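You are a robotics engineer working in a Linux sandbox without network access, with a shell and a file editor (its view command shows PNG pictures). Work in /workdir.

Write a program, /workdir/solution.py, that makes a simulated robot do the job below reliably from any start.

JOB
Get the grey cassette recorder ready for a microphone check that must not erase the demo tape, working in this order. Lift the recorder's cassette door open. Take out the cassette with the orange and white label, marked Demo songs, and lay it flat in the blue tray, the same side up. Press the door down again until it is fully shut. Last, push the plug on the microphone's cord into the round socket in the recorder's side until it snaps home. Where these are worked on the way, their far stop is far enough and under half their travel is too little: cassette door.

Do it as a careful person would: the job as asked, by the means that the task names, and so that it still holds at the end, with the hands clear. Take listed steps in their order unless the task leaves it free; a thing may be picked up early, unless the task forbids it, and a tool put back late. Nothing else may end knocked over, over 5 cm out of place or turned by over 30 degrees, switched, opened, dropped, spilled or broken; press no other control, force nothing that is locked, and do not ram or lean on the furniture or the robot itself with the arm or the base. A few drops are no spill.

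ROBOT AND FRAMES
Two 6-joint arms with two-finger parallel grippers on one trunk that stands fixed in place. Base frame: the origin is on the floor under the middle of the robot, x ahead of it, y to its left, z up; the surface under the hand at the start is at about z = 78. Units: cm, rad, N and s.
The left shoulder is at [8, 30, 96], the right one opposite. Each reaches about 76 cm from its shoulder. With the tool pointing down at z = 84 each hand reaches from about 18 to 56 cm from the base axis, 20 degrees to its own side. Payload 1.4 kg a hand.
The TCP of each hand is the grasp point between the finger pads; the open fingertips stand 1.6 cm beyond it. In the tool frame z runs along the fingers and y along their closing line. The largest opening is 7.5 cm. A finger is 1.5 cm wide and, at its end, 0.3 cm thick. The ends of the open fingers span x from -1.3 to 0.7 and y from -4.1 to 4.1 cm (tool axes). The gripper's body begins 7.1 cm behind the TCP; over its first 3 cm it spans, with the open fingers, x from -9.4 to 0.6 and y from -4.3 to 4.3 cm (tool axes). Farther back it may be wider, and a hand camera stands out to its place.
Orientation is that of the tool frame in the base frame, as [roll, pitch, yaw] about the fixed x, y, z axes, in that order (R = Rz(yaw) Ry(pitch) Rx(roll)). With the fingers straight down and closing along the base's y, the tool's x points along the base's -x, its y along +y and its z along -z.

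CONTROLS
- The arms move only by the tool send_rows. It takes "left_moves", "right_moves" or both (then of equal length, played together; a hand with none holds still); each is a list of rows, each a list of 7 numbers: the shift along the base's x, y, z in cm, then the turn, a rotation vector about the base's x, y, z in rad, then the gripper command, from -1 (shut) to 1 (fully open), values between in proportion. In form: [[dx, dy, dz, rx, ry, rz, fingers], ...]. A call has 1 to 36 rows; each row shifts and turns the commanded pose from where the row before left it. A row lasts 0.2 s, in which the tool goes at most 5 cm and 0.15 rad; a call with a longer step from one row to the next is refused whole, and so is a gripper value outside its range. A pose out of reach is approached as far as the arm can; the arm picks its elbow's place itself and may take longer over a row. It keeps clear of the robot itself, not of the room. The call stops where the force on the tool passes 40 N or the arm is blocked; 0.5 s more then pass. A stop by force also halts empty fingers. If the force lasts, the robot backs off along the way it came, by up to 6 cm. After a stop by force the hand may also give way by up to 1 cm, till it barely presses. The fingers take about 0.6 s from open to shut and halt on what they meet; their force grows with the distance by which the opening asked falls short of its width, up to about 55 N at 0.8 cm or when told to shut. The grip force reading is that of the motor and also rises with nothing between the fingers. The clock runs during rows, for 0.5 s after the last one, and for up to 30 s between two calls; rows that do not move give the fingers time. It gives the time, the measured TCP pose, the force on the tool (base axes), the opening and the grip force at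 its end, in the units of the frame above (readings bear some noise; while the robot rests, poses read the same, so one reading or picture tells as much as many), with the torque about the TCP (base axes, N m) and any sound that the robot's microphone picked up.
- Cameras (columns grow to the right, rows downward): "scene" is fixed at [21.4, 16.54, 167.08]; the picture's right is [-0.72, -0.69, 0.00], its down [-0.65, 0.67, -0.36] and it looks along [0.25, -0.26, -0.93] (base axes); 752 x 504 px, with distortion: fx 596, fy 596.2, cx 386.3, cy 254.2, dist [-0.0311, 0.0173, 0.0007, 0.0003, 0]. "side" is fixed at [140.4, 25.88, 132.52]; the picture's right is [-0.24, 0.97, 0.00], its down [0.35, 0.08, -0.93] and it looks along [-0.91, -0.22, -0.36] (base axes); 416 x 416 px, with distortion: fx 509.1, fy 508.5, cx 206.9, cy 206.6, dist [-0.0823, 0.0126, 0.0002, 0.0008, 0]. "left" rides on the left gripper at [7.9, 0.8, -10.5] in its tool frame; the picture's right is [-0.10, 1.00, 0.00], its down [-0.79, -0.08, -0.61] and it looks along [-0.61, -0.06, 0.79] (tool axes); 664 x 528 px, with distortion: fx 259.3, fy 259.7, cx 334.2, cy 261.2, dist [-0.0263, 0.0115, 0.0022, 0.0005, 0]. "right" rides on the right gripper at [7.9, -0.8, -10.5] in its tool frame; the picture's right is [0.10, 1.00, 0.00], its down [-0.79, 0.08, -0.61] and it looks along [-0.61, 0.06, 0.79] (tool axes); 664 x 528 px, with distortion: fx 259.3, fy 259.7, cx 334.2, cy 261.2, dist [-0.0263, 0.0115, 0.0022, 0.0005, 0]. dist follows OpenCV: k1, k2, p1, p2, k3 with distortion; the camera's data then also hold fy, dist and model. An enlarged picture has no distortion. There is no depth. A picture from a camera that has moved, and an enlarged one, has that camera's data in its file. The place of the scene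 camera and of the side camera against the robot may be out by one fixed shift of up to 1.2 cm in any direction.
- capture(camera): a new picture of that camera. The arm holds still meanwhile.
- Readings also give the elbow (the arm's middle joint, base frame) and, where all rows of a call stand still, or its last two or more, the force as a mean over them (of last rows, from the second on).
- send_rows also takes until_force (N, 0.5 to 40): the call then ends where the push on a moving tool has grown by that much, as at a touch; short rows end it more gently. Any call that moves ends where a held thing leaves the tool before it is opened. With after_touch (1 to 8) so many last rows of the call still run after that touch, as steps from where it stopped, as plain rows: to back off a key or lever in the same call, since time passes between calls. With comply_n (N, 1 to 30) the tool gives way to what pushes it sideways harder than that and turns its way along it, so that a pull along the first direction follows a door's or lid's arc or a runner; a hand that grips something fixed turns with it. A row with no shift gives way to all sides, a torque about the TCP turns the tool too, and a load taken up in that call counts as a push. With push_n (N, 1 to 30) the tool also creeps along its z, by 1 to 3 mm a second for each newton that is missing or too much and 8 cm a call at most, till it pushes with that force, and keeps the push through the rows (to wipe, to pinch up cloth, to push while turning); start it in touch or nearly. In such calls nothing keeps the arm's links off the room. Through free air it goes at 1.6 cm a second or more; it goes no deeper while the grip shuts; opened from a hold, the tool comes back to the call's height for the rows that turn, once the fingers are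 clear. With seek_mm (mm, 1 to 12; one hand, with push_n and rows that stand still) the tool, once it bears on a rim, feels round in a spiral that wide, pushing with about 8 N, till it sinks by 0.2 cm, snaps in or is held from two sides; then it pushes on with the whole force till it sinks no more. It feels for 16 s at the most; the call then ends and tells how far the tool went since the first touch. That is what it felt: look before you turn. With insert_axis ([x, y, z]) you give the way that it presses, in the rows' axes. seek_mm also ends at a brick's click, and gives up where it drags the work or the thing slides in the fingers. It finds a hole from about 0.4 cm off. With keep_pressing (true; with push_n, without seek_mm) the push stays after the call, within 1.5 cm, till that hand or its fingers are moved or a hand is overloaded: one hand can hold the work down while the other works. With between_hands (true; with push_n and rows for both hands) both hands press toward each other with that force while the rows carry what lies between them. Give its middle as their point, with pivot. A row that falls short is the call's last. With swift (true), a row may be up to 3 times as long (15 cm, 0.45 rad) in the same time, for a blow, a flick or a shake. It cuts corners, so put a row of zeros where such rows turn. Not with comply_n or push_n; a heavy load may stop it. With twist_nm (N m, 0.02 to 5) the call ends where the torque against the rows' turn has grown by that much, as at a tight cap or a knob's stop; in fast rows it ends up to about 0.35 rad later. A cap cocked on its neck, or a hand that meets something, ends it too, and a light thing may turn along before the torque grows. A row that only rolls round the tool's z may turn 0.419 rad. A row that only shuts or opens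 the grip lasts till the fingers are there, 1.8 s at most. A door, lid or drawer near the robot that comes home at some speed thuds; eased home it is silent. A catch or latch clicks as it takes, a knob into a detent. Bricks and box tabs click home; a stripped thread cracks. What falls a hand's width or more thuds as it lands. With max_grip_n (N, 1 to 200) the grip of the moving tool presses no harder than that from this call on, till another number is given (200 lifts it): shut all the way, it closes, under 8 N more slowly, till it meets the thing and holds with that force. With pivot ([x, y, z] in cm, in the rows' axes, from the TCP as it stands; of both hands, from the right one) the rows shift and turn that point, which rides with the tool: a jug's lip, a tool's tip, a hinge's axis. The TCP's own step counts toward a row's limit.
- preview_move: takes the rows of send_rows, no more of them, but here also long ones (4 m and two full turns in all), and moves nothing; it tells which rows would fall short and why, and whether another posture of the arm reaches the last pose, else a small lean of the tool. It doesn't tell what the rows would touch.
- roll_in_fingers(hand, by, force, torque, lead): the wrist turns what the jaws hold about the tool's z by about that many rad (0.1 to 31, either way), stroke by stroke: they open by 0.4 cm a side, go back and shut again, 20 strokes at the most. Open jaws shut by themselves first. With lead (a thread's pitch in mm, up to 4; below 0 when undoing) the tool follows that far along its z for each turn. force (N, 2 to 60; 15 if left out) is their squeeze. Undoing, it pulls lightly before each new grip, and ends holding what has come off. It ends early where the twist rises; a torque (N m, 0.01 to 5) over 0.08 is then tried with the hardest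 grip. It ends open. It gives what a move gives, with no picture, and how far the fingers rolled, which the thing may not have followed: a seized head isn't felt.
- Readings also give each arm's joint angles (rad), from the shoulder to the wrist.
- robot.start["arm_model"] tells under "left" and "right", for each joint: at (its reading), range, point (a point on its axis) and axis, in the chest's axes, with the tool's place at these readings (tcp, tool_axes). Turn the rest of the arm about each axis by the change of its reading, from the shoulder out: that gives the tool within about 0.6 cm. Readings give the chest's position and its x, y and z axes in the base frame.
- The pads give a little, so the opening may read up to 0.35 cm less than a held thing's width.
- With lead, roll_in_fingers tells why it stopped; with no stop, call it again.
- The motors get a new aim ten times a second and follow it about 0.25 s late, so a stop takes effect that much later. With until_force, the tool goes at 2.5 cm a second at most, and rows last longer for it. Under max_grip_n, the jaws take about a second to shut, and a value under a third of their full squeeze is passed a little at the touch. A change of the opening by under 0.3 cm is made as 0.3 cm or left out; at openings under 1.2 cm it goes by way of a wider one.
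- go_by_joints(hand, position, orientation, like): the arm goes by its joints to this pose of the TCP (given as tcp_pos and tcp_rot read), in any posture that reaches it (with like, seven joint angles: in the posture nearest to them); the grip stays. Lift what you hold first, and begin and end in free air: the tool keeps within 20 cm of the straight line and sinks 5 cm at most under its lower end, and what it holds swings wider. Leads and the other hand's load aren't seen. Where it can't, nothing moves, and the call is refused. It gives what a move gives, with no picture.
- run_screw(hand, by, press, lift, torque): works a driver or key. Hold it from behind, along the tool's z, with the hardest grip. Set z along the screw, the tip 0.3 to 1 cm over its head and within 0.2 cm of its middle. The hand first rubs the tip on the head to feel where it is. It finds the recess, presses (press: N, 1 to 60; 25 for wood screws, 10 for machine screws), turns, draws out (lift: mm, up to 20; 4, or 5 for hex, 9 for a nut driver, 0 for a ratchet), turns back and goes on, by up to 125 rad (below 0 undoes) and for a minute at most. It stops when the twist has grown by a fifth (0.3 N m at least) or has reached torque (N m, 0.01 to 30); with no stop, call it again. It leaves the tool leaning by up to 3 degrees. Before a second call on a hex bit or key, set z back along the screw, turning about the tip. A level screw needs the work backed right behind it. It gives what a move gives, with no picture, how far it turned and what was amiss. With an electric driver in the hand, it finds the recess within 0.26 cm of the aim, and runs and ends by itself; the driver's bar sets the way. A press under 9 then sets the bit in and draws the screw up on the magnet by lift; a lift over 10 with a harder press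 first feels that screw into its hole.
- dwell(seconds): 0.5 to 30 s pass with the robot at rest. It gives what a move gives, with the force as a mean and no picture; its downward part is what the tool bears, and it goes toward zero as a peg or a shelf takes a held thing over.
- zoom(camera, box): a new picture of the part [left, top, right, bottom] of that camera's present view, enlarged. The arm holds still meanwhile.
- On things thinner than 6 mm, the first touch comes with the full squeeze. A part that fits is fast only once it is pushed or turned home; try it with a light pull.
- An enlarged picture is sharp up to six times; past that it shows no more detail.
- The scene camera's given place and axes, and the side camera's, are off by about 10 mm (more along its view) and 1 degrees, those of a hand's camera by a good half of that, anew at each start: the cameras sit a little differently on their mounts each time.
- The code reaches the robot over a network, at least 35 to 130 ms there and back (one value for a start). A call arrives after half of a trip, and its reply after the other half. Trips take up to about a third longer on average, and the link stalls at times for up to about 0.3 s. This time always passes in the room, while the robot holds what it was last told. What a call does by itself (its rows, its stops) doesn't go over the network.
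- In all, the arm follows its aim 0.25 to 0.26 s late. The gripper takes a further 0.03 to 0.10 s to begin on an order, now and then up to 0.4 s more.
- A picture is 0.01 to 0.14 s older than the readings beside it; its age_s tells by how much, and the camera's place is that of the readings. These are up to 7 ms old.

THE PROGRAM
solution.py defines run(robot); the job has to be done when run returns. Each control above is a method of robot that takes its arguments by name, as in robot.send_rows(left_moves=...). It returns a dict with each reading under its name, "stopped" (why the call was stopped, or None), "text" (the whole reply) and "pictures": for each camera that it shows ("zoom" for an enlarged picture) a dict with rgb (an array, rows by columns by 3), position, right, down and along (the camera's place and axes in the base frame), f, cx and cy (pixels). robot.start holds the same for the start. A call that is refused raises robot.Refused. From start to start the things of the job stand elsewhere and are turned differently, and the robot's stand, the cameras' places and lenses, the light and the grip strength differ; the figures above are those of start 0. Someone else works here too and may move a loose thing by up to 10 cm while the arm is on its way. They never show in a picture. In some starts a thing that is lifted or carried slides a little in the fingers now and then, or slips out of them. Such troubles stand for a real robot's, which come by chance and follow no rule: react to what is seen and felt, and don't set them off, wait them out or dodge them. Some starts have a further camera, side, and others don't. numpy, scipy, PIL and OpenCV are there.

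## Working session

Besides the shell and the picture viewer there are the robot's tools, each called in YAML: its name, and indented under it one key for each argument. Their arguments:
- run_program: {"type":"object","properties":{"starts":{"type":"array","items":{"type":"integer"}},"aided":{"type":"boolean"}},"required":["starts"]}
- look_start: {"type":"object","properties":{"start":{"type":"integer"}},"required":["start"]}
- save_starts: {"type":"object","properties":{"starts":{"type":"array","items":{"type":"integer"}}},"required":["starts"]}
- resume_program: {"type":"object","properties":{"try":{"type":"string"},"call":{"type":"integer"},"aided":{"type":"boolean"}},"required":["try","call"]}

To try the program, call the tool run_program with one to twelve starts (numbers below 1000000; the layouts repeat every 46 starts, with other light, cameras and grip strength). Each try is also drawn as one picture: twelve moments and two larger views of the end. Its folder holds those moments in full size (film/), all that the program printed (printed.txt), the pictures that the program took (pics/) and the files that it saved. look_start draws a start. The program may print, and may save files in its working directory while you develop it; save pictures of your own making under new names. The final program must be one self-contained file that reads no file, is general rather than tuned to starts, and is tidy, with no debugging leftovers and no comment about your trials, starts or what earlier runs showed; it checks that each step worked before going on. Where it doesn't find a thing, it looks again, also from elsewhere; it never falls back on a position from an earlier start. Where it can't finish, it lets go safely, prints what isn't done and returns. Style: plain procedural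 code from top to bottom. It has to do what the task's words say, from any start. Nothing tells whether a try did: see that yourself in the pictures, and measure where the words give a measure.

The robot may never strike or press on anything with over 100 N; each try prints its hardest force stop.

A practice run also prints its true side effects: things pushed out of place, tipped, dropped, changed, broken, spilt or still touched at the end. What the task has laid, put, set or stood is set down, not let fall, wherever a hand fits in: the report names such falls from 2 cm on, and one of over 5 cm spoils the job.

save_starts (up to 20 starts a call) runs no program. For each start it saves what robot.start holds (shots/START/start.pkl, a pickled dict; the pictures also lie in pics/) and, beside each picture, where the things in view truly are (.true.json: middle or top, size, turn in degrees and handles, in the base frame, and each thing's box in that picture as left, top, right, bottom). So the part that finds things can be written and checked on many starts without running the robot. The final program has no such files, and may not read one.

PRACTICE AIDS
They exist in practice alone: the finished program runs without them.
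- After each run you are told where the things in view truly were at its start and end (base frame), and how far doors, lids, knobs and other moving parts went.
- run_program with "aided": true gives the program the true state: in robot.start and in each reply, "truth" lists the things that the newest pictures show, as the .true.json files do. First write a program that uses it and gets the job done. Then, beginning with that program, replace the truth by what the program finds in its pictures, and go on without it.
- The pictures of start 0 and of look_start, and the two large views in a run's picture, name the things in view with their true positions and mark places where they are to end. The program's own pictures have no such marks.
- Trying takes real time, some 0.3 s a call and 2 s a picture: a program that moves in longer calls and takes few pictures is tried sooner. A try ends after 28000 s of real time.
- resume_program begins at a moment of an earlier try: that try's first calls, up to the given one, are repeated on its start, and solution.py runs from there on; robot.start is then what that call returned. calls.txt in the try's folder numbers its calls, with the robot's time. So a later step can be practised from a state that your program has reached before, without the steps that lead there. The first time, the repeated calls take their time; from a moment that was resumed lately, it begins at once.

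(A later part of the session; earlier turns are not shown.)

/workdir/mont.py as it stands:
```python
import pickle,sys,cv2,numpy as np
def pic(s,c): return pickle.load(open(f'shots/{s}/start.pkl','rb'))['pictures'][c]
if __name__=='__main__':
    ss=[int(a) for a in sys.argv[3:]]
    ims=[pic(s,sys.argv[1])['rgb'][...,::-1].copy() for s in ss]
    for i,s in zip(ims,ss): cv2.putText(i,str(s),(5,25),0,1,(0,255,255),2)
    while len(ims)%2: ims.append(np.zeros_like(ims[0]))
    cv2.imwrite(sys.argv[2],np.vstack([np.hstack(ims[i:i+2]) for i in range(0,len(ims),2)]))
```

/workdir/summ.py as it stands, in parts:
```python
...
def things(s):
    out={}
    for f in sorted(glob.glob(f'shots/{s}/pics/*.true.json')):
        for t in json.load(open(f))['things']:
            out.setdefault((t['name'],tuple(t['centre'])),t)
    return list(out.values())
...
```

View /workdir/v/m1.png

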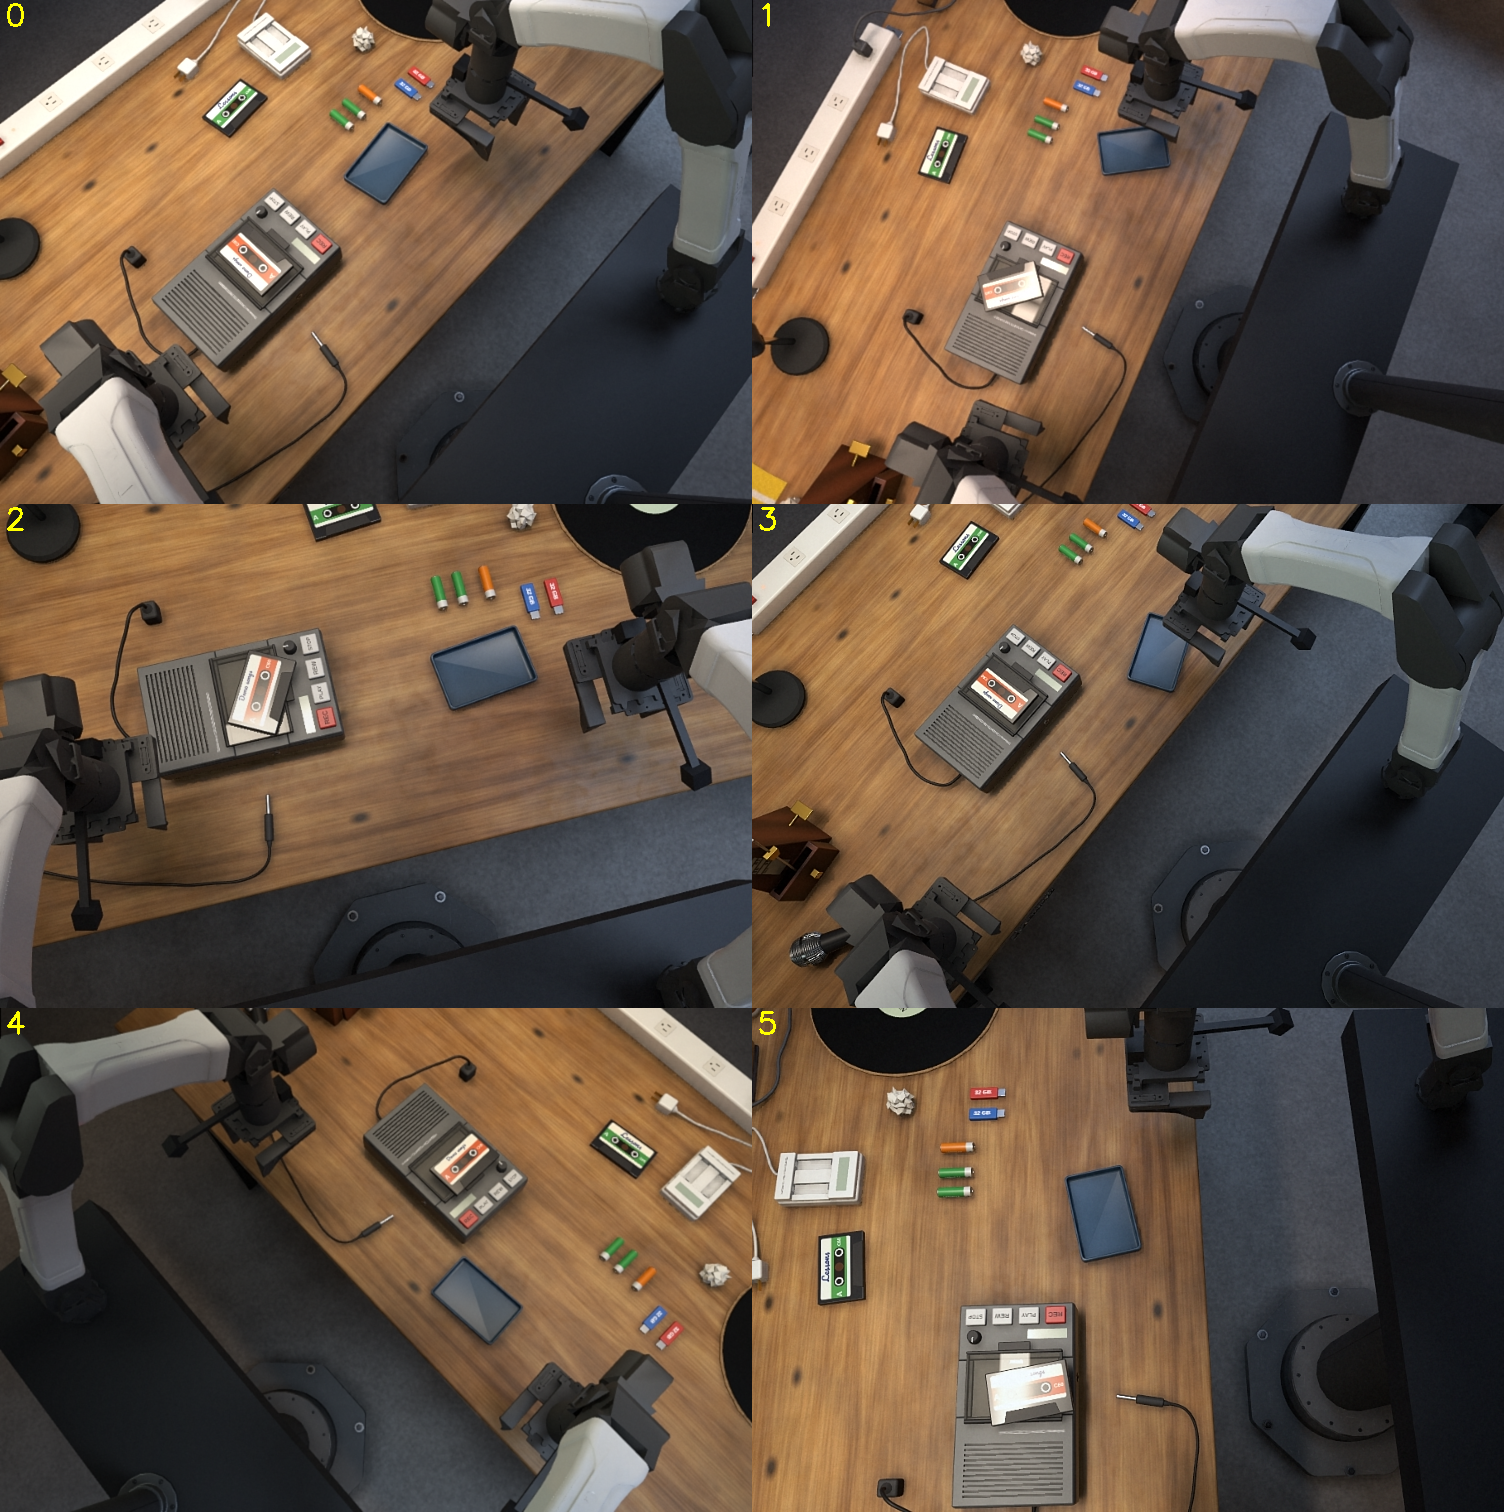

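```bash
cd /workdir; cat > crop.py <<'E'
import pickle,sys,cv2,numpy as np
from mont import pic
from summ import things
def proj(p,X):
    d=np.array(X)-p['position']
    x,y,z=d@p['right'],d@p['down'],d@p['along']
    return p['cx']+p['f']*x/z,p['cy']+p['f']*y/z
if __name__=='__main__':
  ims=[]
  for s in map(int,sys.argv[3:]):
    p=pic(s,sys.argv[1])
    c=[t for t in things(s) if t['name']=='cassette door'][0]['centre']
    u,v=proj(p,c)
    r=75
    im=cv2.getRectSubPix(p['rgb'][...,::-1].copy(),(2*r,2*r),(u,v))
    im=cv2.resize(im,(500,500),interpolation=cv2.INTER_CUBIC)
    cv2.putText(im,str(s),(5,25),0,1,(0,255,255),2)
    ims.append(im)
  while len(ims)%3: ims.append(np.zeros_like(ims[0]))
  cv2.imwrite(sys.argv[2],np.vstack([np.hstack(ims[i:i+3]) for i in range(0,len(ims),3)]))
E
python3 crop.py scene v/c1.png 0 1 2 5 6 29; python3 crop.py side v/c2.png 0 1 2 5 6 29; python3 - <<'E'
import sys
sys.path.insert(0,'/workdir')
import os; os.chdir('/workdir')
from summ import things
for s in (0,1,5,29):
    for t in things(s):
        if 'cassette' in t['name'] or 'recorder' in t['name']: print(s,{k:v for k,v in t.items() if k!='box'})
E
```

```text
0 {'name': 'cassette door', 'centre': [54.0, 7.6, 83.8], 'handles': [[54.0, 3.2, 83.9]], 'moves': 'turns', 'axis': [-1.0, 0.0, 0.0], 'pivot': [54.0, 12.4, 83.6], 'now': -0.0, 'shut_open': [0.0, 100.0]}
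0 {'name': 'cassette tape', 'centre': [54.0, 8.0, 84.5], 'size': [10.0, 6.4, 0.9], 'yaw': 0.0, 'tilt': 0, 'foot_top_z': [84.0, 84.9]}
0 {'name': 'recorder microphone socket', 'centre': [46.5, 7.0, 80.4], 'size': [1.3, 1.3, 0.3], 'yaw': -90.0, 'tilt': 90, 'foot_top_z': [79.7, 81.1]}
0 {'name': 'recorder mains cord', 'centre': [60.9, 24.1, 81.5], 'corners': [[70.0, 20.0, 81.2], [70.0, 20.0, 81.2], [53.3, 26.0, 79.6], [52.0, 22.3, 79.5]], 'top_z': 84.1}
0 {'name': 'cassette recorder', 'centre': [54.0, 10.0, 80.5], 'size': [15.0, 25.0, 5.0], 'yaw': 0.0, 'tilt': 0, 'foot_top_z': [78.0, 83.0]}
1 {'name': 'cassette door', 'centre': [54.0, 7.6, 83.8], 'handles': [[54.0, 3.2, 83.9]], 'moves': 'turns', 'axis': [-1.0, 0.0, 0.0], 'pivot': [54.0, 12.4, 83.6], 'now': -0.0, 'shut_open': [0.0, 100.0]}
1 {'name': 'cassette tape', 'centre': [55.1, 8.0, 84.5], 'size': [10.0, 6.4, 0.9], 'yaw': 39.0, 'tilt': 0, 'foot_top_z': [84.0, 84.9]}
1 {'name': 'recorder microphone socket', 'centre': [46.5, 7.0, 80.4], 'size': [1.3, 1.3, 0.3], 'yaw': -90.0, 'tilt': 90, 'foot_top_z': [79.7, 81.1]}
1 {'name': 'recorder mains cord', 'centre': [60.9, 24.1, 81.5], 'corners': [[70.0, 20.0, 81.2], [70.0, 20.0, 81.2], [53.3, 26.0, 79.6], [52.0, 22.3, 79.5]], 'top_z': 84.1}
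1 {'name': 'cassette recorder', 'centre': [54.0, 10.0, 80.5], 'size': [15.0, 25.0, 5.0], 'yaw': 0.0, 'tilt': 0, 'foot_top_z': [78.0, 83.0]}
5 {'name': 'cassette door', 'centre': [64.0, 7.6, 83.8], 'handles': [[64.0, 3.2, 83.9]], 'moves': 'turns', 'axis': [-1.0, 0.0, 0.0], 'pivot': [64.0, 12.4, 83.6], 'now': -0.0, 'shut_open': [0.0, 100.0]}
5 {'name': 'cassette tape', 'centre': [61.9, 9.2, 84.5], 'size': [10.0, 6.4, 0.9], 'yaw': -171.0, 'tilt': 0, 'foot_top_z': [84.0, 84.9]}
5 {'name': 'recorder microphone socket', 'centre': [56.5, 7.0, 80.4], 'size': [1.3, 1.3, 0.3], 'yaw': -90.0, 'tilt': 90, 'foot_top_z': [79.7, 81.1]}
5 {'name': 'recorder mains cord', 'centre': [70.9, 24.1, 81.5], 'corners': [[80.0, 20.0, 81.2], [80.0, 20.0, 81.2], [63.3, 26.0, 79.6], [62.0, 22.3, 79.5]], 'top_z': 84.1}
5 {'name': 'cassette recorder', 'centre': [64.0, 10.0, 80.5], 'size': [15.0, 25.0, 5.0], 'yaw': 0.0, 'tilt': 0, 'foot_top_z': [78.0, 83.0]}
5 {'name': 'recorder record button', 'centre': [58.9, -0.6, 83.2], 'moves': 'slides', 'axis': [0.0, 0.0, -1.0], 'now': -0.0, 'shut_open': [0.0, 0.3]}
29 {'name': 'cassette door', 'centre': [54.0, 7.6, 83.8], 'handles': [[54.0, 3.2, 83.9]], 'moves': 'turns', 'axis': [-1.0, 0.0, 0.0], 'pivot': [54.0, 12.4, 83.6], 'now': -0.0, 'shut_open': [0.0, 100.0]}
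29 {'name': 'cassette tape', 'centre': [55.3, 3.9, 84.5], 'size': [10.0, 6.4, 0.9], 'yaw': 76.0, 'tilt': 0, 'foot_top_z': [84.0, 84.9]}
29 {'name': 'recorder microphone socket', 'centre': [46.5, 7.0, 80.4], 'size': [1.3, 1.3, 0.3], 'yaw': -90.0, 'tilt': 90, 'foot_top_z': [79.7, 81.1]}
29 {'name': 'recorder mains cord', 'centre': [60.9, 24.1, 81.5], 'corners': [[70.0, 20.0, 81.2], [70.0, 20.0, 81.2], [53.3, 26.0, 79.6], [52.0, 22.3, 79.5]], 'top_z': 84.1}
29 {'name': 'cassette recorder', 'centre': [54.0, 10.0, 80.5], 'size': [15.0, 25.0, 5.0], 'yaw': 0.0, 'tilt': 0, 'foot_top_z': [78.0, 83.0]}
```

View /workdir/v/c1.png

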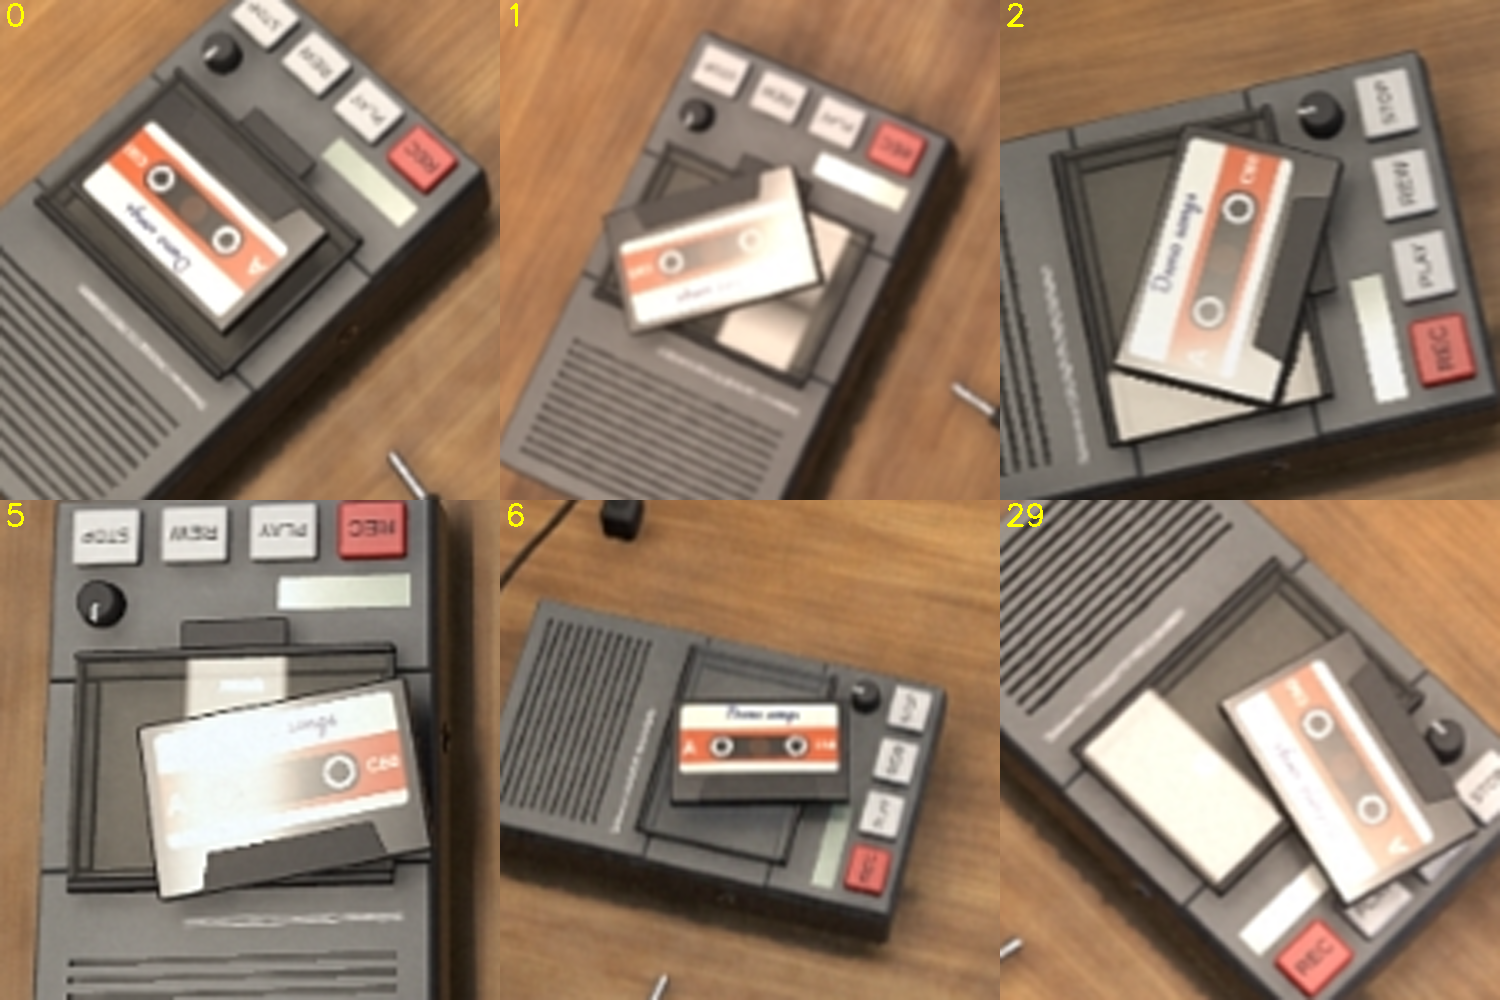

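View /workdir/v/c2.png

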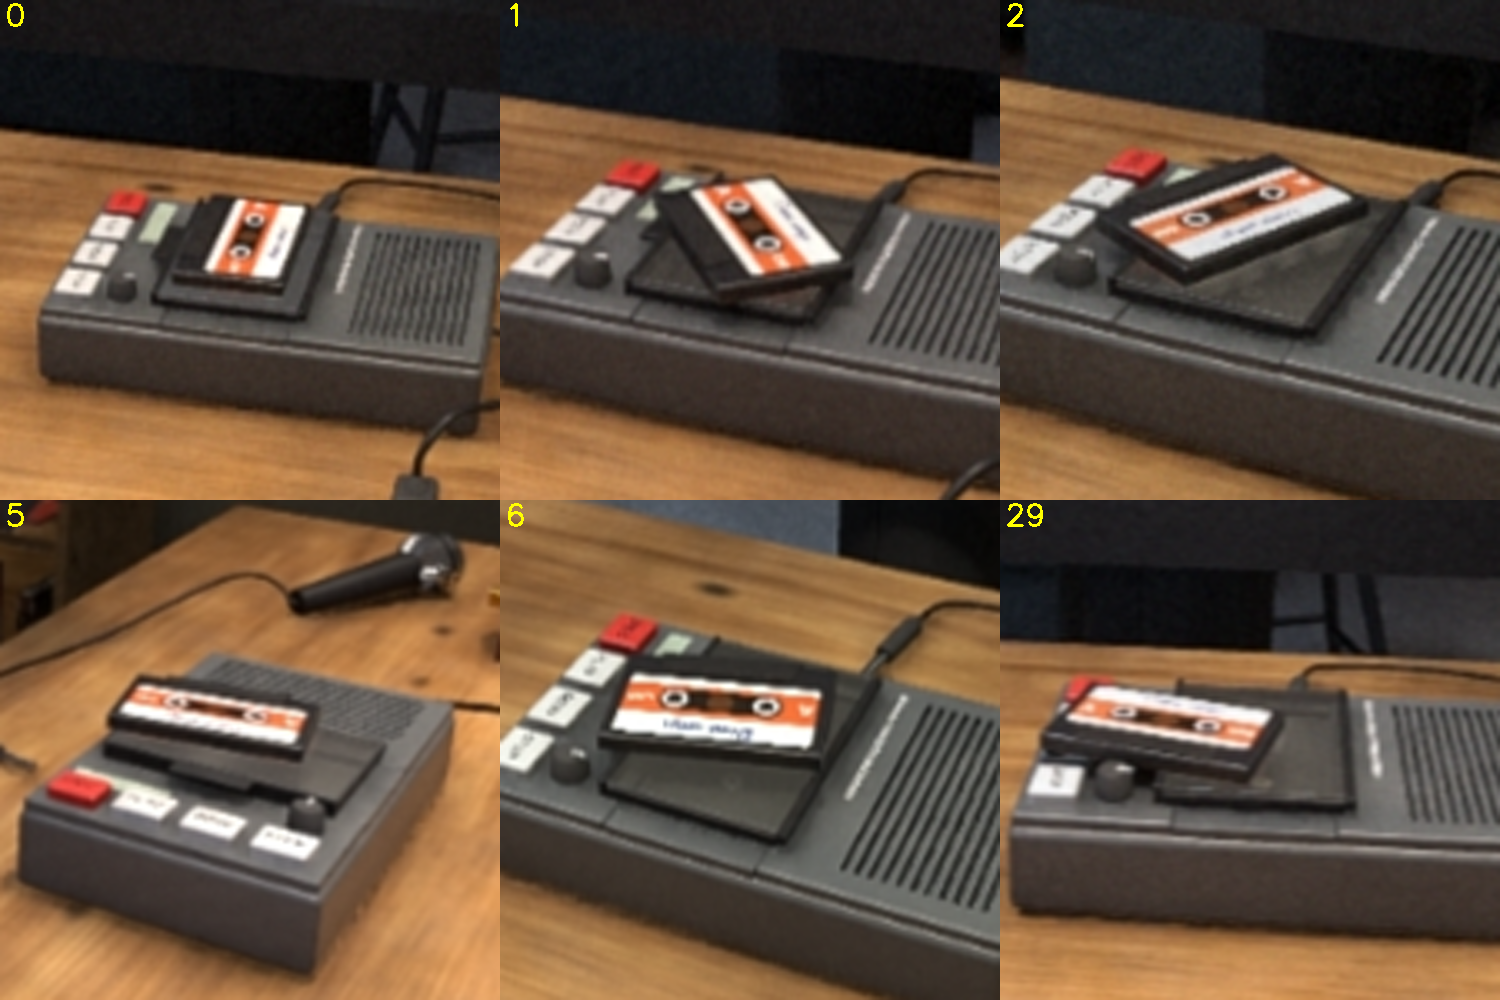

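```bash
cd /workdir
cat > kin.py <<'E'
import pickle,numpy as np
from scipy.spatial.transform import Rotation as Ro
d=pickle.load(open('shots/0/start.pkl','rb'))
for h in('left','right'):
    m=d['arm_model'][h]
    print(h); 
    at=np.array(m['at']);P=np.array(m['point']);A=np.array(m['axis'])
    # bring to zero config
    T=np.eye(4)
    def tw(i,q):
        R=Ro.from_rotvec(A[i]/np.linalg.norm(A[i])*q).as_matrix();T=np.eye(4);T[:3,:3]=R;T[:3,3]=P[i]-R@P[i];return T
    q0=np.array([0,0,0,np.pi/2,0,np.pi/2,0])
    for i in (0,1,3,4,5,6):
        print(i,np.round(T[:3,:3]@P[i]+T[:3,3],2),np.round(T[:3,:3]@A[i],3),m['range'][i])
        T=T@tw(i,q0[i]-at[i])
    print(np.round(T[:3,:3]@m['tcp']+T[:3,3],2),np.round(T[:3,:3]@np.array(m['tool_axes']).T,3),np.round(T[:3,:3]@np.array(m['tool_axes']),3))
E
python3 kin.py
```

```text
left
0 [ 6.   30.   -4.09] [ 0.  0. -1.] [-2.58309, 3.01942]
1 [ 8. 30.  0.] [-0.  1.  0.] [-1.53589, 2.05949]
3 [ 8.  30.  26.4] [-0.  1.  0.] [0.03491, 3.05433]
4 [32.5 30.  32.4] [-0.  1.  0.] [-1.53589, 1.53589]
5 [39.9  30.   36.35] [0. 0. 1.] [0.03491, 3.10669]
6 [43.43 30.   32.4 ] [-1. -0. -0.] [-2.05949, 2.05949]
[56.53 30.   28.  ] [[-0. -0.  1.]
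 [-0.  1.  0.]
 [-1. -0.  0.]] [[-0.001 -0.     1.   ]
 [-0.     1.     0.   ]
 [-1.    -0.    -0.001]]
right
0 [  6.   -30.    -4.09] [0. 0. 1.] [-2.58309, 3.01942]
1 [  8. -30.  -0.] [0. 1. 0.] [-1.53589, 2.05949]
3 [  8.  -30.   26.4] [ 0.  1. -0.] [0.03491, 3.05433]
4 [ 32.5  -30.    32.41] [ 0.  1. -0.] [-1.53589, 1.53589]
5 [ 39.9  -30.    36.36] [ 0. -0. -1.] [0.03491, 3.10669]
6 [ 43.43 -30.    32.41] [ 1. -0.  0.] [-2.05949, 2.05949]
[ 56.54 -30.    28.01] [[ 0.  0.  1.]
 [-0.  1. -0.]
 [-1. -0.  0.]] [[-0.006  0.     1.   ]
 [-0.     1.    -0.   ]
 [-1.    -0.    -0.006]]
```

```bash
cd /workdir; cat > kin.py <<'E'
import numpy as np
from scipy.spatial.transform import Rotation as Ro
SH={'left':30.,'right':-30.}
L1=26.4;L2=np.hypot(24.5,6);A2=np.arctan2(6,24.5)
def ik(hand,p,R):
    """returns (q, margin_cm of stretch)"""
    w5=np.array(p)-16.63*R[:,2]-4.4*R[:,0]
    yaw=np.arctan2(w5[1]-SH[hand],w5[0]-6)
    Rz=Ro.from_euler('z',yaw).as_matrix()
    M=Rz.T@R; z=M[:,2]
    side=np.arcsin(np.clip(z[1],-1,1)); pitch=np.arctan2(-z[2],z[0])
    B=Ro.from_euler('y',pitch).as_matrix()@Ro.from_euler('z',side).as_matrix()
    x=B.T@M[:,0]; roll=np.arctan2(x[1],-x[2])
    r=np.hypot(w5[0]-6,w5[1]-SH[hand])-2-7.4*np.cos(pitch); h=w5[2]-96+7.4*np.sin(pitch)
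    D=np.hypot(r,h); c=np.clip((D*D-L1*L1-L2*L2)/(2*L1*L2),-1,1); e=np.arccos(c)
    q2=np.arctan2(r,h)-np.arctan2(L2*np.sin(e),L1+L2*np.cos(e)); q3=e+A2
    q4=pitch-q2-(q3-np.pi/2)
    return np.array([yaw,q2,q3,q4,side,roll]),L1+L2-D
def tool(head,tilt,side=0):
    """head: heading of lean; tilt from vertical about closing line; side: about heading"""
    R0=np.array([[-1,0,0],[0,1,0],[0,0,-1.]])
    return Ro.from_euler('z',head).as_matrix()@Ro.from_euler('x',side).as_matrix()@Ro.from_euler('y',-tilt).as_matrix()@R0
def ok(hand,p,R,m=1.0):
    q,s=ik(hand,p,R)
    return s>m and abs(q[3])<1.5 and abs(q[4])<1.5 and abs(q[5])<2.0 and q[2]<3.0
if __name__=='__main__':
    print(ik('left',[39.71,29.76,88.54],tool(0,0)))
    from summ import things
    for s in range(36):
        T={t['name']:t for t in things(s)}
        out=f'{s:2d}'
        for n,z in(('cassette tape',85.8),('blue battery tray',80)):
            c=T[n]['centre'];yaw=T[n]['yaw']
            out+=f' | {c[0]:.0f},{c[1]:.0f} {(yaw+90)%180-90:4.0f}'
            for h in SH:
                best=None
                for tilt in range(0,76,5):
                    for hd in(yaw,yaw+180):
                        a=np.radians(hd)
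                        p=np.array([c[0],c[1],z])-(2.0 if n[0]=='c' else 2.0)*np.array([np.cos(a),np.sin(a),0])*(tilt>0)
                        if best is None and ok(h,p,tool(a,np.radians(tilt))): best=(tilt,int((hd+180)%360-180))
                out+=f' {h[0]}:{str(best):11s}'
        print(out)
E
python3 kin.py
```

```text
(array([-0.00629748,  0.46673701,  1.62569492,  1.04916073,  0.        ,
       -0.00629748]), np.float64(11.893006375077825))
 0 | 54,8    0 l:(15, 0)     r:(40, 0)     | 53,-19  -82 l:(55, -82)   r:(0, 98)    
 1 | 55,8   39 l:(25, 39)    r:(35, 39)    | 47,-25   32 l:None        r:(0, 32)    
 2 | 54,12  -27 l:(10, -27)   r:None        | 52,-18  -83 l:(55, -83)   r:(0, 97)    
 3 | 64,-2    0 l:(50, 0)     r:(45, 0)     | 50,-25  -69 l:(55, -69)   r:(0, -69)   
 4 | 65,6    1 l:(40, 1)     r:(60, 1)     | 52,-11  -86 l:(40, -86)   r:(0, -86)   
 5 | 62,9    9 l:(30, 9)     r:(55, 9)     | 53,-16  -79 l:(50, -79)   r:(0, -79)   
 6 | 59,7  -75 l:(35, -75)   r:None        | 54,-19   68 l:None        r:(5, 68)    
 7 | 66,7    7 l:(45, 7)     r:(60, 7)     | 52,-13  -87 l:(45, -87)   r:(0, 93)    
 8 | 58,8  -32 l:(20, -32)   r:None        | 55,-16   55 l:None        r:(5, 55)    
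 9 | 69,2   65 l:None        r:(70, 65)    | 54,-21  -18 l:(60, -18)   r:(5, -18)   
10 | 59,7   53 l:None        r:(40, 53)    | 54,-21   78 l:None        r:(0, 78)    
11 | 56,8   -7 l:(15, -7)    r:(45, -7)    | 47,-24   30 l:None        r:(0, 30)    
12 | 60,10    5 l:(25, 5)     r:(55, 5)     | 60,-11   88 l:None        r:(50, 88)   
13 | 54,8    0 l:(15, 0)     r:(40, 0)     | 52,-20  -33 l:(45, -33)   r:(0, -33)   
14 | 69,1  -28 l:(50, -28)   r:None        | 56,-24   17 l:None        r:(5, 17)    
15 | 54,8  -89 l:(25, -89)   r:(55, 91)    | 50,-20   76 l:None        r:(0, 76)    
16 | 58,7  -10 l:(25, -10)   r:(55, -10)   | 57,-23  -34 l:(65, -34)   r:(5, -34)   
17 | 65,7  -14 l:(40, -14)   r:None        | 55,-14  -14 l:(45, -14)   r:(10, -14)  
18 | 59,12  -88 l:(60, -88)   r:None        | 52,-16   70 l:None        r:(0, 70)    
19 | 66,8  -72 l:(60, -72)   r:None        | 60,-15  -32 l:(55, -32)   r:(20, -32)  
20 | 70,3   -9 l:(55, -9)    r:(75, -9)    | 57,-17   48 l:None        r:(10, 48)   
21 | 57,9   -1 l:(20, -1)    r:(50, -1)    | 51,-20   46 l:None        r:(0, 46)    
22 | 59,8    0 l:(25, 0)     r:(50, 0)     | 51,-22   -4 l:(75, -4)    r:(0, -4)    
23 | 67,3  -80 l:None        r:None        | 55,-25  -69 l:(70, -69)   r:(0, 111)   
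24 | 62,13  -88 l:None        r:None        | 53,-21  -63 l:(50, -63)   r:(0, 117)   
25 | 59,7  -11 l:(25, -11)   r:(55, -11)   | 63,-10  -15 l:(55, -15)   r:(30, -15)  
26 | 64,8    0 l:(35, 0)     r:(60, 0)     | 51,-13  -76 l:(35, -76)   r:(0, -76)   
27 | 64,8    0 l:(35, 0)     r:(60, 0)     | 58,-11   14 l:(70, 14)    r:(15, 14)   
28 | 60,7  -65 l:(35, -65)   r:None        | 69,-8   -2 l:None        r:(45, -2)   
29 | 55,4   76 l:None        r:(35, 76)    | 53,-14  -58 l:(40, -58)   r:(0, 122)   
30 | 55,8   82 l:(50, -98)   r:(45, 82)    | 59,-11  -17 l:(45, -17)   r:(20, -17)  
31 | 52,8   83 l:(0, 83)     r:(35, 83)    | 50,-27    6 l:None        r:(0, 6)     
32 | 66,7  -55 l:(45, -55)   r:None        | 50,-20   82 l:(65, -98)   r:(0, 82)    
33 | 62,7   -6 l:(30, -6)    r:(60, -6)    | 51,-14  -83 l:(45, -83)   r:(0, -83)   
34 | 58,12   74 l:None        r:(55, 74)    | 52,-9   84 l:(50, -96)   r:(5, 84)    
35 | 62,8  -83 l:(60, -83)   r:None        | 53,-16   31 l:None        r:(5, 31)    
```

```bash
cd /workdir
cat > e_base.py <<'E'
import numpy as np, cv2, pickle
from scipy.spatial.transform import Rotation as Ro
S={}
def tool(head,tilt,side=0):
    R0=np.array([[-1,0,0],[0,1,0],[0,0,-1.]])
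    return Ro.from_euler('z',head).as_matrix()@Ro.from_euler('x',side).as_matrix()@Ro.from_euler('y',-tilt).as_matrix()@R0
def pose(h):
    r=S['r'];return np.array(r[h+'_tcp_pos']),Ro.from_euler('xyz',r[h+'_tcp_rot']).as_matrix()
def show(h,tag=''):
    r=S['r'];print(tag,'t',r['t'],r[h+'_tcp_pos'],r[h+'_tcp_rot'],'F',r[h+'_contact_force'],'w',r[h+'_width'],r[h+'_grasp_force'],r['stopped'],list(r.get('pictures',{})))
def rows(robot,h,rw,**k):
    S['r']=robot.send_rows(**{h+'_moves':[list(map(float,x)) for x in rw]},**k);return S['r']
def move(robot,h,p,R,g=1,step=3.,**k):
    p0,R0=pose(h);d=np.array(p)-p0;w=Ro.from_matrix(R@R0.T).as_rotvec()
    n=int(max(1,np.ceil(np.linalg.norm(d)/step),np.ceil(np.linalg.norm(w)/.12)))
    rows(robot,h,[[*(d/n),*(w/n),g]]*n,**k)
    p1,R1=pose(h);print(' move err',np.round(p1-p,2),np.round(np.degrees(Ro.from_matrix(R1@R.T).as_rotvec()),2),S['r'][h+'_contact_force'],S['r']['stopped'])
LOG=[]
def keep(r,name):
    LOG.append((name,r));pickle.dump(LOG,open('log.pkl','wb'))
    return r
def px(p,X):
    d=np.array(X)-p['position'];x,y,z=d@p['right'],d@p['down'],d@p['along']
    return np.array([p['cx']+p['f']*x/z,p['cy']+p['f']*y/z])
def zoom_at(robot,cam,p,X,r,name):
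    u,v=px(p,X);return keep(robot.zoom(camera=cam,box=[int(u-r),int(v-r),int(u+r),int(v+r)]),name)
E
cat > e1.py <<'E'
def run(robot):
    S['r']=robot.start;keep(robot.start,'start')
    P=robot.start['pictures']
    r=zoom_at(robot,'scene',P['scene'],[54,10,83],110,'scene_rec');print(r['text']);print({k:(v if k!='rgb' else v.shape) for k,v in r['pictures']['zoom'].items()})
    zoom_at(robot,'side',P['side'],[54,4,83],35,'side_tab')
    zoom_at(robot,'left',P['left'],[38,10,78.6],60,'plug')
    keep(robot.zoom(camera='right',box=[240,190,440,350]),'tips')
    for i in range(2):
        rows(robot,'right',[[0,0,0,0,0,0,1]]*2);show('right','still')
    print(S['r']['text'])
    R=tool(np.radians(60),np.radians(55))
    move(robot,'right',[45,-20,92],tool(np.radians(30),np.radians(30)))
    for i in range(3): move(robot,'right',[50,-7,88],R)
    r=keep(robot.capture(camera='right'),'r1');print(r['text'])
    zoom_at(robot,'right',r['pictures']['right'],[54,3,83.5],70,'r1tab')
    move(robot,'right',[40,-30,92],tool(0,0))
    R=tool(0,np.radians(50))
    move(robot,'left',[40,20,92],tool(0,np.radians(30)))
    for i in range(3): move(robot,'left',[44,5,87],R)
    r=keep(robot.capture(camera='left'),'l1')
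    zoom_at(robot,'left',r['pictures']['left'],[50,5,82.5],90,'l1tab')
    zoom_at(robot,'left',r['pictures']['left'],[46.5,7,80.4],45,'l1sock')
    r=keep(robot.capture(camera='side'),'side')
    zoom_at(robot,'side',P['side'],[40,5,90],70,'side_hand')
    zoom_at(robot,'scene',P['scene'],[38,5,90],110,'scene_hand')
E
cat e_base.py e1.py > solution.py
```

```text
(no output)
```

run_program:
  starts: [0]

```text
start 0: the program ran to its end; ended at 17 s after 23 calls; force stops 0; side effects: none; picture: runs/003_start0/film.png
truly, at the start (base frame, cm): cassette door middle [54.0, 7.6, 83.8], turned to -0.0 degrees (shut 0.0, open 100.0); cassette tape middle [54.0, 8.0, 84.5], turned 0.0 degrees; blue battery tray middle [52.9, -19.1, 78.7], turned 98.0 degrees; microphone plug middle [37.2, 10.1, 78.6], turned -100.0 degrees; recorder microphone socket middle [46.5, 7.0, 80.4], turned -90.0 degrees; microphone cord middle [35.6, 29.4, 79.0]; recorder mains cord middle [60.9, 24.1, 81.5]; usb stick middle [60.6, -32.5, 78.4], turned 90.0 degrees; usb stick middle [60.6, -36.0, 78.4], turned 90.0 degrees; cassette recorder middle [54.0, 10.0, 80.5], turned 0.0 degrees; rechargeable battery middle [64.0, -27.0, 78.7], turned -180.0 degrees; tempo weight middle [60.4, 46.7, 92.2], slid to 4.0 (shut 0.0, open 8.5); rechargeable battery middle [64.0, -23.0, 78.7], turned -180.0 degrees; metronome catch middle [58.4, 48.4, 81.5], slid to 1.59 (shut 0.0, open 1.6); microphone middle [48.6, 52.8, 79.9], turned 145.0 degrees; rechargeable battery middle [64.0, -20.0, 78.7], turned -180.0 degrees
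truly, at the end (base frame, cm): cassette door middle [54.0, 7.6, 83.8], turned to -0.0 degrees (shut 0.0, open 100.0); cassette tape middle [54.0, 8.0, 84.5], turned 0.0 degrees; blue battery tray middle [52.9, -19.1, 78.7], turned 98.0 degrees; microphone plug middle [37.2, 10.1, 78.6], turned -100.0 degrees; recorder microphone socket middle [46.5, 7.0, 80.4], turned -90.0 degrees; recorder record button middle [48.9, -0.6, 83.2], slid to -0.0 (shut 0.0, open 0.3); recorder play button middle [52.3, -0.6, 83.2], slid to -0.0 (shut 0.0, open 0.3); cassette recorder middle [54.0, 10.0, 80.5], turned 0.0 degrees; recorder rewind button middle [55.7, -0.6, 83.2], slid to -0.0 (shut 0.0, open 0.3); recorder volume knob middle [59.2, 2.0, 83.7], turned to 135.0 degrees (shut 0.0, open 270.0); recorder stop button middle [59.1, -0.6, 83.2], slid to -0.0 (shut 0.0, open 0.3); usb stick middle [60.6, -32.5, 78.4], turned 90.0 degrees; usb stick middle [60.6, -36.0, 78.4], turned 90.0 degrees; recorder mains cord middle [60.9, 24.1, 81.5]; microphone cord middle [35.6, 29.4, 79.0]; rechargeable battery middle [64.0, -27.0, 78.7], turned -180.0 degrees
truly, parts that move: cassette door turns from 0 (shut) to 100 (open) degrees: -0 at the start, -0 to -0 on the way, -0 at the end; tempo weight slides from 0 (shut) to 85 (open) mm: 40 at the start, 40 to 40 on the way, 40 at the end; metronome catch slides from 0 (shut) to 16 (open) mm: 15.9 at the start, 15.9 to 15.9 on the way, 15.9 at the end; recorder record button slides from 0 (shut) to 3 (open) mm: -0 at the start, -0 to -0 on the way, -0 at the end; recorder play button slides from 0 (shut) to 3 (open) mm: -0 at the start, -0 to -0 on the way, -0 at the end; recorder rewind button slides from 0 (shut) to 3 (open) mm: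 -0 at the start, -0 to -0 on the way, -0 at the end; recorder stop button slides from 0 (shut) to 3 (open) mm: -0 at the start, -0 to -0 on the way, -0 at the end; recorder volume knob turns from 0 (shut) to 270 (open) degrees: 135 at the start, 135 to 135 on the way, 135 at the end
2.28 times; it has an f, cx and cy of its own
{'position': array([ 21.4 ,  16.54, 167.08]), 'right': array([-0.7206, -0.6933,  0.    ]), 'down': array([-0.6481,  0.6736, -0.3553]), 'along': array([ 0.2463, -0.256 , -0.9348]), 'f': 1356.8, 'cx': 669.6, 'cy': 185.8, 'age_s': 0.032, 'rgb': (503, 752, 3)}
still t 1.4 [39.8, -30.23, 88.41] [-3.135, 0.003, -3.14] F [0.9, -0.1, 0.3] w 7.51 0.1 None []
still t 2.5 [39.8, -30.23, 88.41] [-3.135, 0.003, -3.14] F [-0.5, -0.1, 0.7] w 7.51 0.0 None []
t: 2.5
left_tcp_pos: [39.7, 29.76, 88.54]
left_tcp_rot: [-3.138, 0.0, 3.129]
left_contact_force: [-0.5, -0.2, 0.5]
left_mean force: [0.15, -0.01, -0.18]
left_torque: [0.03, 0.04, 0.0]
left_width: 7.51
left_grasp_force: 0.0
left_joint angles: [0.007, 0.466, 0.0, 1.627, 1.049, 1.567, -0.005]
left_elbow: [19.9, 29.89, 119.6]
right_tcp_pos: [39.8, -30.23, 88.41]
right_tcp_rot: [-3.135, 0.003, -3.14]
right_contact_force: [-0.5, -0.1, 0.7]
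right_mean force: [-0.13, -0.02, 0.12]
right_torque: [-0.01, 0.0, 0.0]
right_width: 7.51
right_grasp_force: 0.0
right_joint angles: [-0.003, 0.468, 0.0, 1.628, 1.042, 1.578, -0.003]
right_elbow: [19.89, -30.0, 119.6]
right joints allow a turn about the tool's z of: [2.094, -2.094]
chest position: [-0.01, 0.01, 96.01]
chest axes: [[1.0, 0.0, 0.0], [0.0, 1.0, 0.0], [0.0, 0.0, 1.0]]
 move err [-0.04 -0.28 -0.28] [-0.2   0.72 -0.53] [8.4, 0.4, 0.6] None
 move err [-0.14 -0.15  0.24] [ 0.16 -0.08 -0.19] [-6.8, -2.5, 0.2] None
 move err [ 0.01 -0.04  0.  ] [ 0.16  0.04 -0.27] [-5.1, -1.5, 1.4] None
 move err [-0.05  0.06 -0.04] [-0.12 -0.22  0.12] [-4.5, -2.1, 2.1] None
taken
 move err [-0.01  0.65  0.29] [ 0.79 -1.08  1.19] [-7.4, 0.3, -1.2] None
 move err [-0.06 -0.06 -0.2 ] [-0.18  0.49 -0.31] [4.3, -2.1, 1.2] None
 move err [-0.33  0.46  0.11] [ 0.13 -0.13  0.19] [-2.6, 3.2, 1.3] None
 move err [ 0.33 -0.1   0.14] [-0.13 -0.42  0.16] [-6.4, 5.6, 0.5] None
 move err [ 0.28 -0.21  0.22] [-0.2  -0.54  0.07] [0.9, -0.9, -0.1] None
```

```bash
cd /workdir; ls runs/003_start0 runs/003_start0/pics; cat runs/003_start0/calls.txt | head -30; cat > dump.py <<'E'
import pickle,sys,cv2,numpy as np,glob
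def load(run):
    return pickle.load(open(glob.glob(f'runs/{run}*/**/log.pkl',recursive=True)[0],'rb'))
def grid(ims,n,path,gamma=1.):
    h=max(i.shape[0] for i in ims);w=max(i.shape[1] for i in ims)
    ims=[np.pad(i,((0,h-i.shape[0]),(0,w-i.shape[1]),(0,0))) for i in ims]
    while len(ims)%n: ims.append(np.zeros_like(ims[0]))
    g=np.vstack([np.hstack(ims[i:i+n]) for i in range(0,len(ims),n)])
    cv2.imwrite(path,(255*(g/255.)**gamma).astype(np.uint8))
if __name__=='__main__':
    L=dict(load(sys.argv[1]));ims=[]
    for n in sys.argv[2:]:
        p=list(L[n]['pictures'].values())[0];i=p['rgb'][...,::-1].copy();cv2.putText(i,n,(5,20),0,.7,(0,255,255),2);ims.append(i)
    grid(ims,2,'v/d.png',.7)
E
python3 dump.py 003 scene_rec side_tab r1 r1tab l1 l1tab
```

```text
runs/003_start0:
calls.txt
film
film.png
log.pkl
pics
printed.txt
solution.py

runs/003_start0/pics:
000_left.json
000_left.png
000_right.json
000_right.png
000_scene.json
000_scene.png
000_side.json
000_side.png
001_zoom.json
001_zoom.png
002_zoom.json
002_zoom.png
003_zoom.json
003_zoom.png
004_zoom.json
004_zoom.png
012_right.json
012_right.png
013_zoom.json
013_zoom.png
020_left.json
020_left.png
021_zoom.json
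021_zoom.png
022_zoom.json
022_zoom.png
023_side.json
023_side.png
024_zoom.json
024_zoom.png
025_zoom.json
025_zoom.png
1 0.1 s zoom
2 0.2 s zoom
3 0.3 s zoom
4 0.4 s zoom
5 1.4 s send_rows
6 2.5 s send_rows
7 4.7 s send_rows
8 6.5 s send_rows
9 7.2 s send_rows
10 8.1 s send_rows
11 8.2 s capture
12 8.3 s zoom
13 11.3 s send_rows
14 12.9 s send_rows
15 14.7 s send_rows
16 15.6 s send_rows
17 16.4 s send_rows
18 16.5 s capture
19 16.6 s zoom
20 16.7 s zoom
21 16.8 s capture
22 16.9 s zoom
23 17.0 s zoom
```

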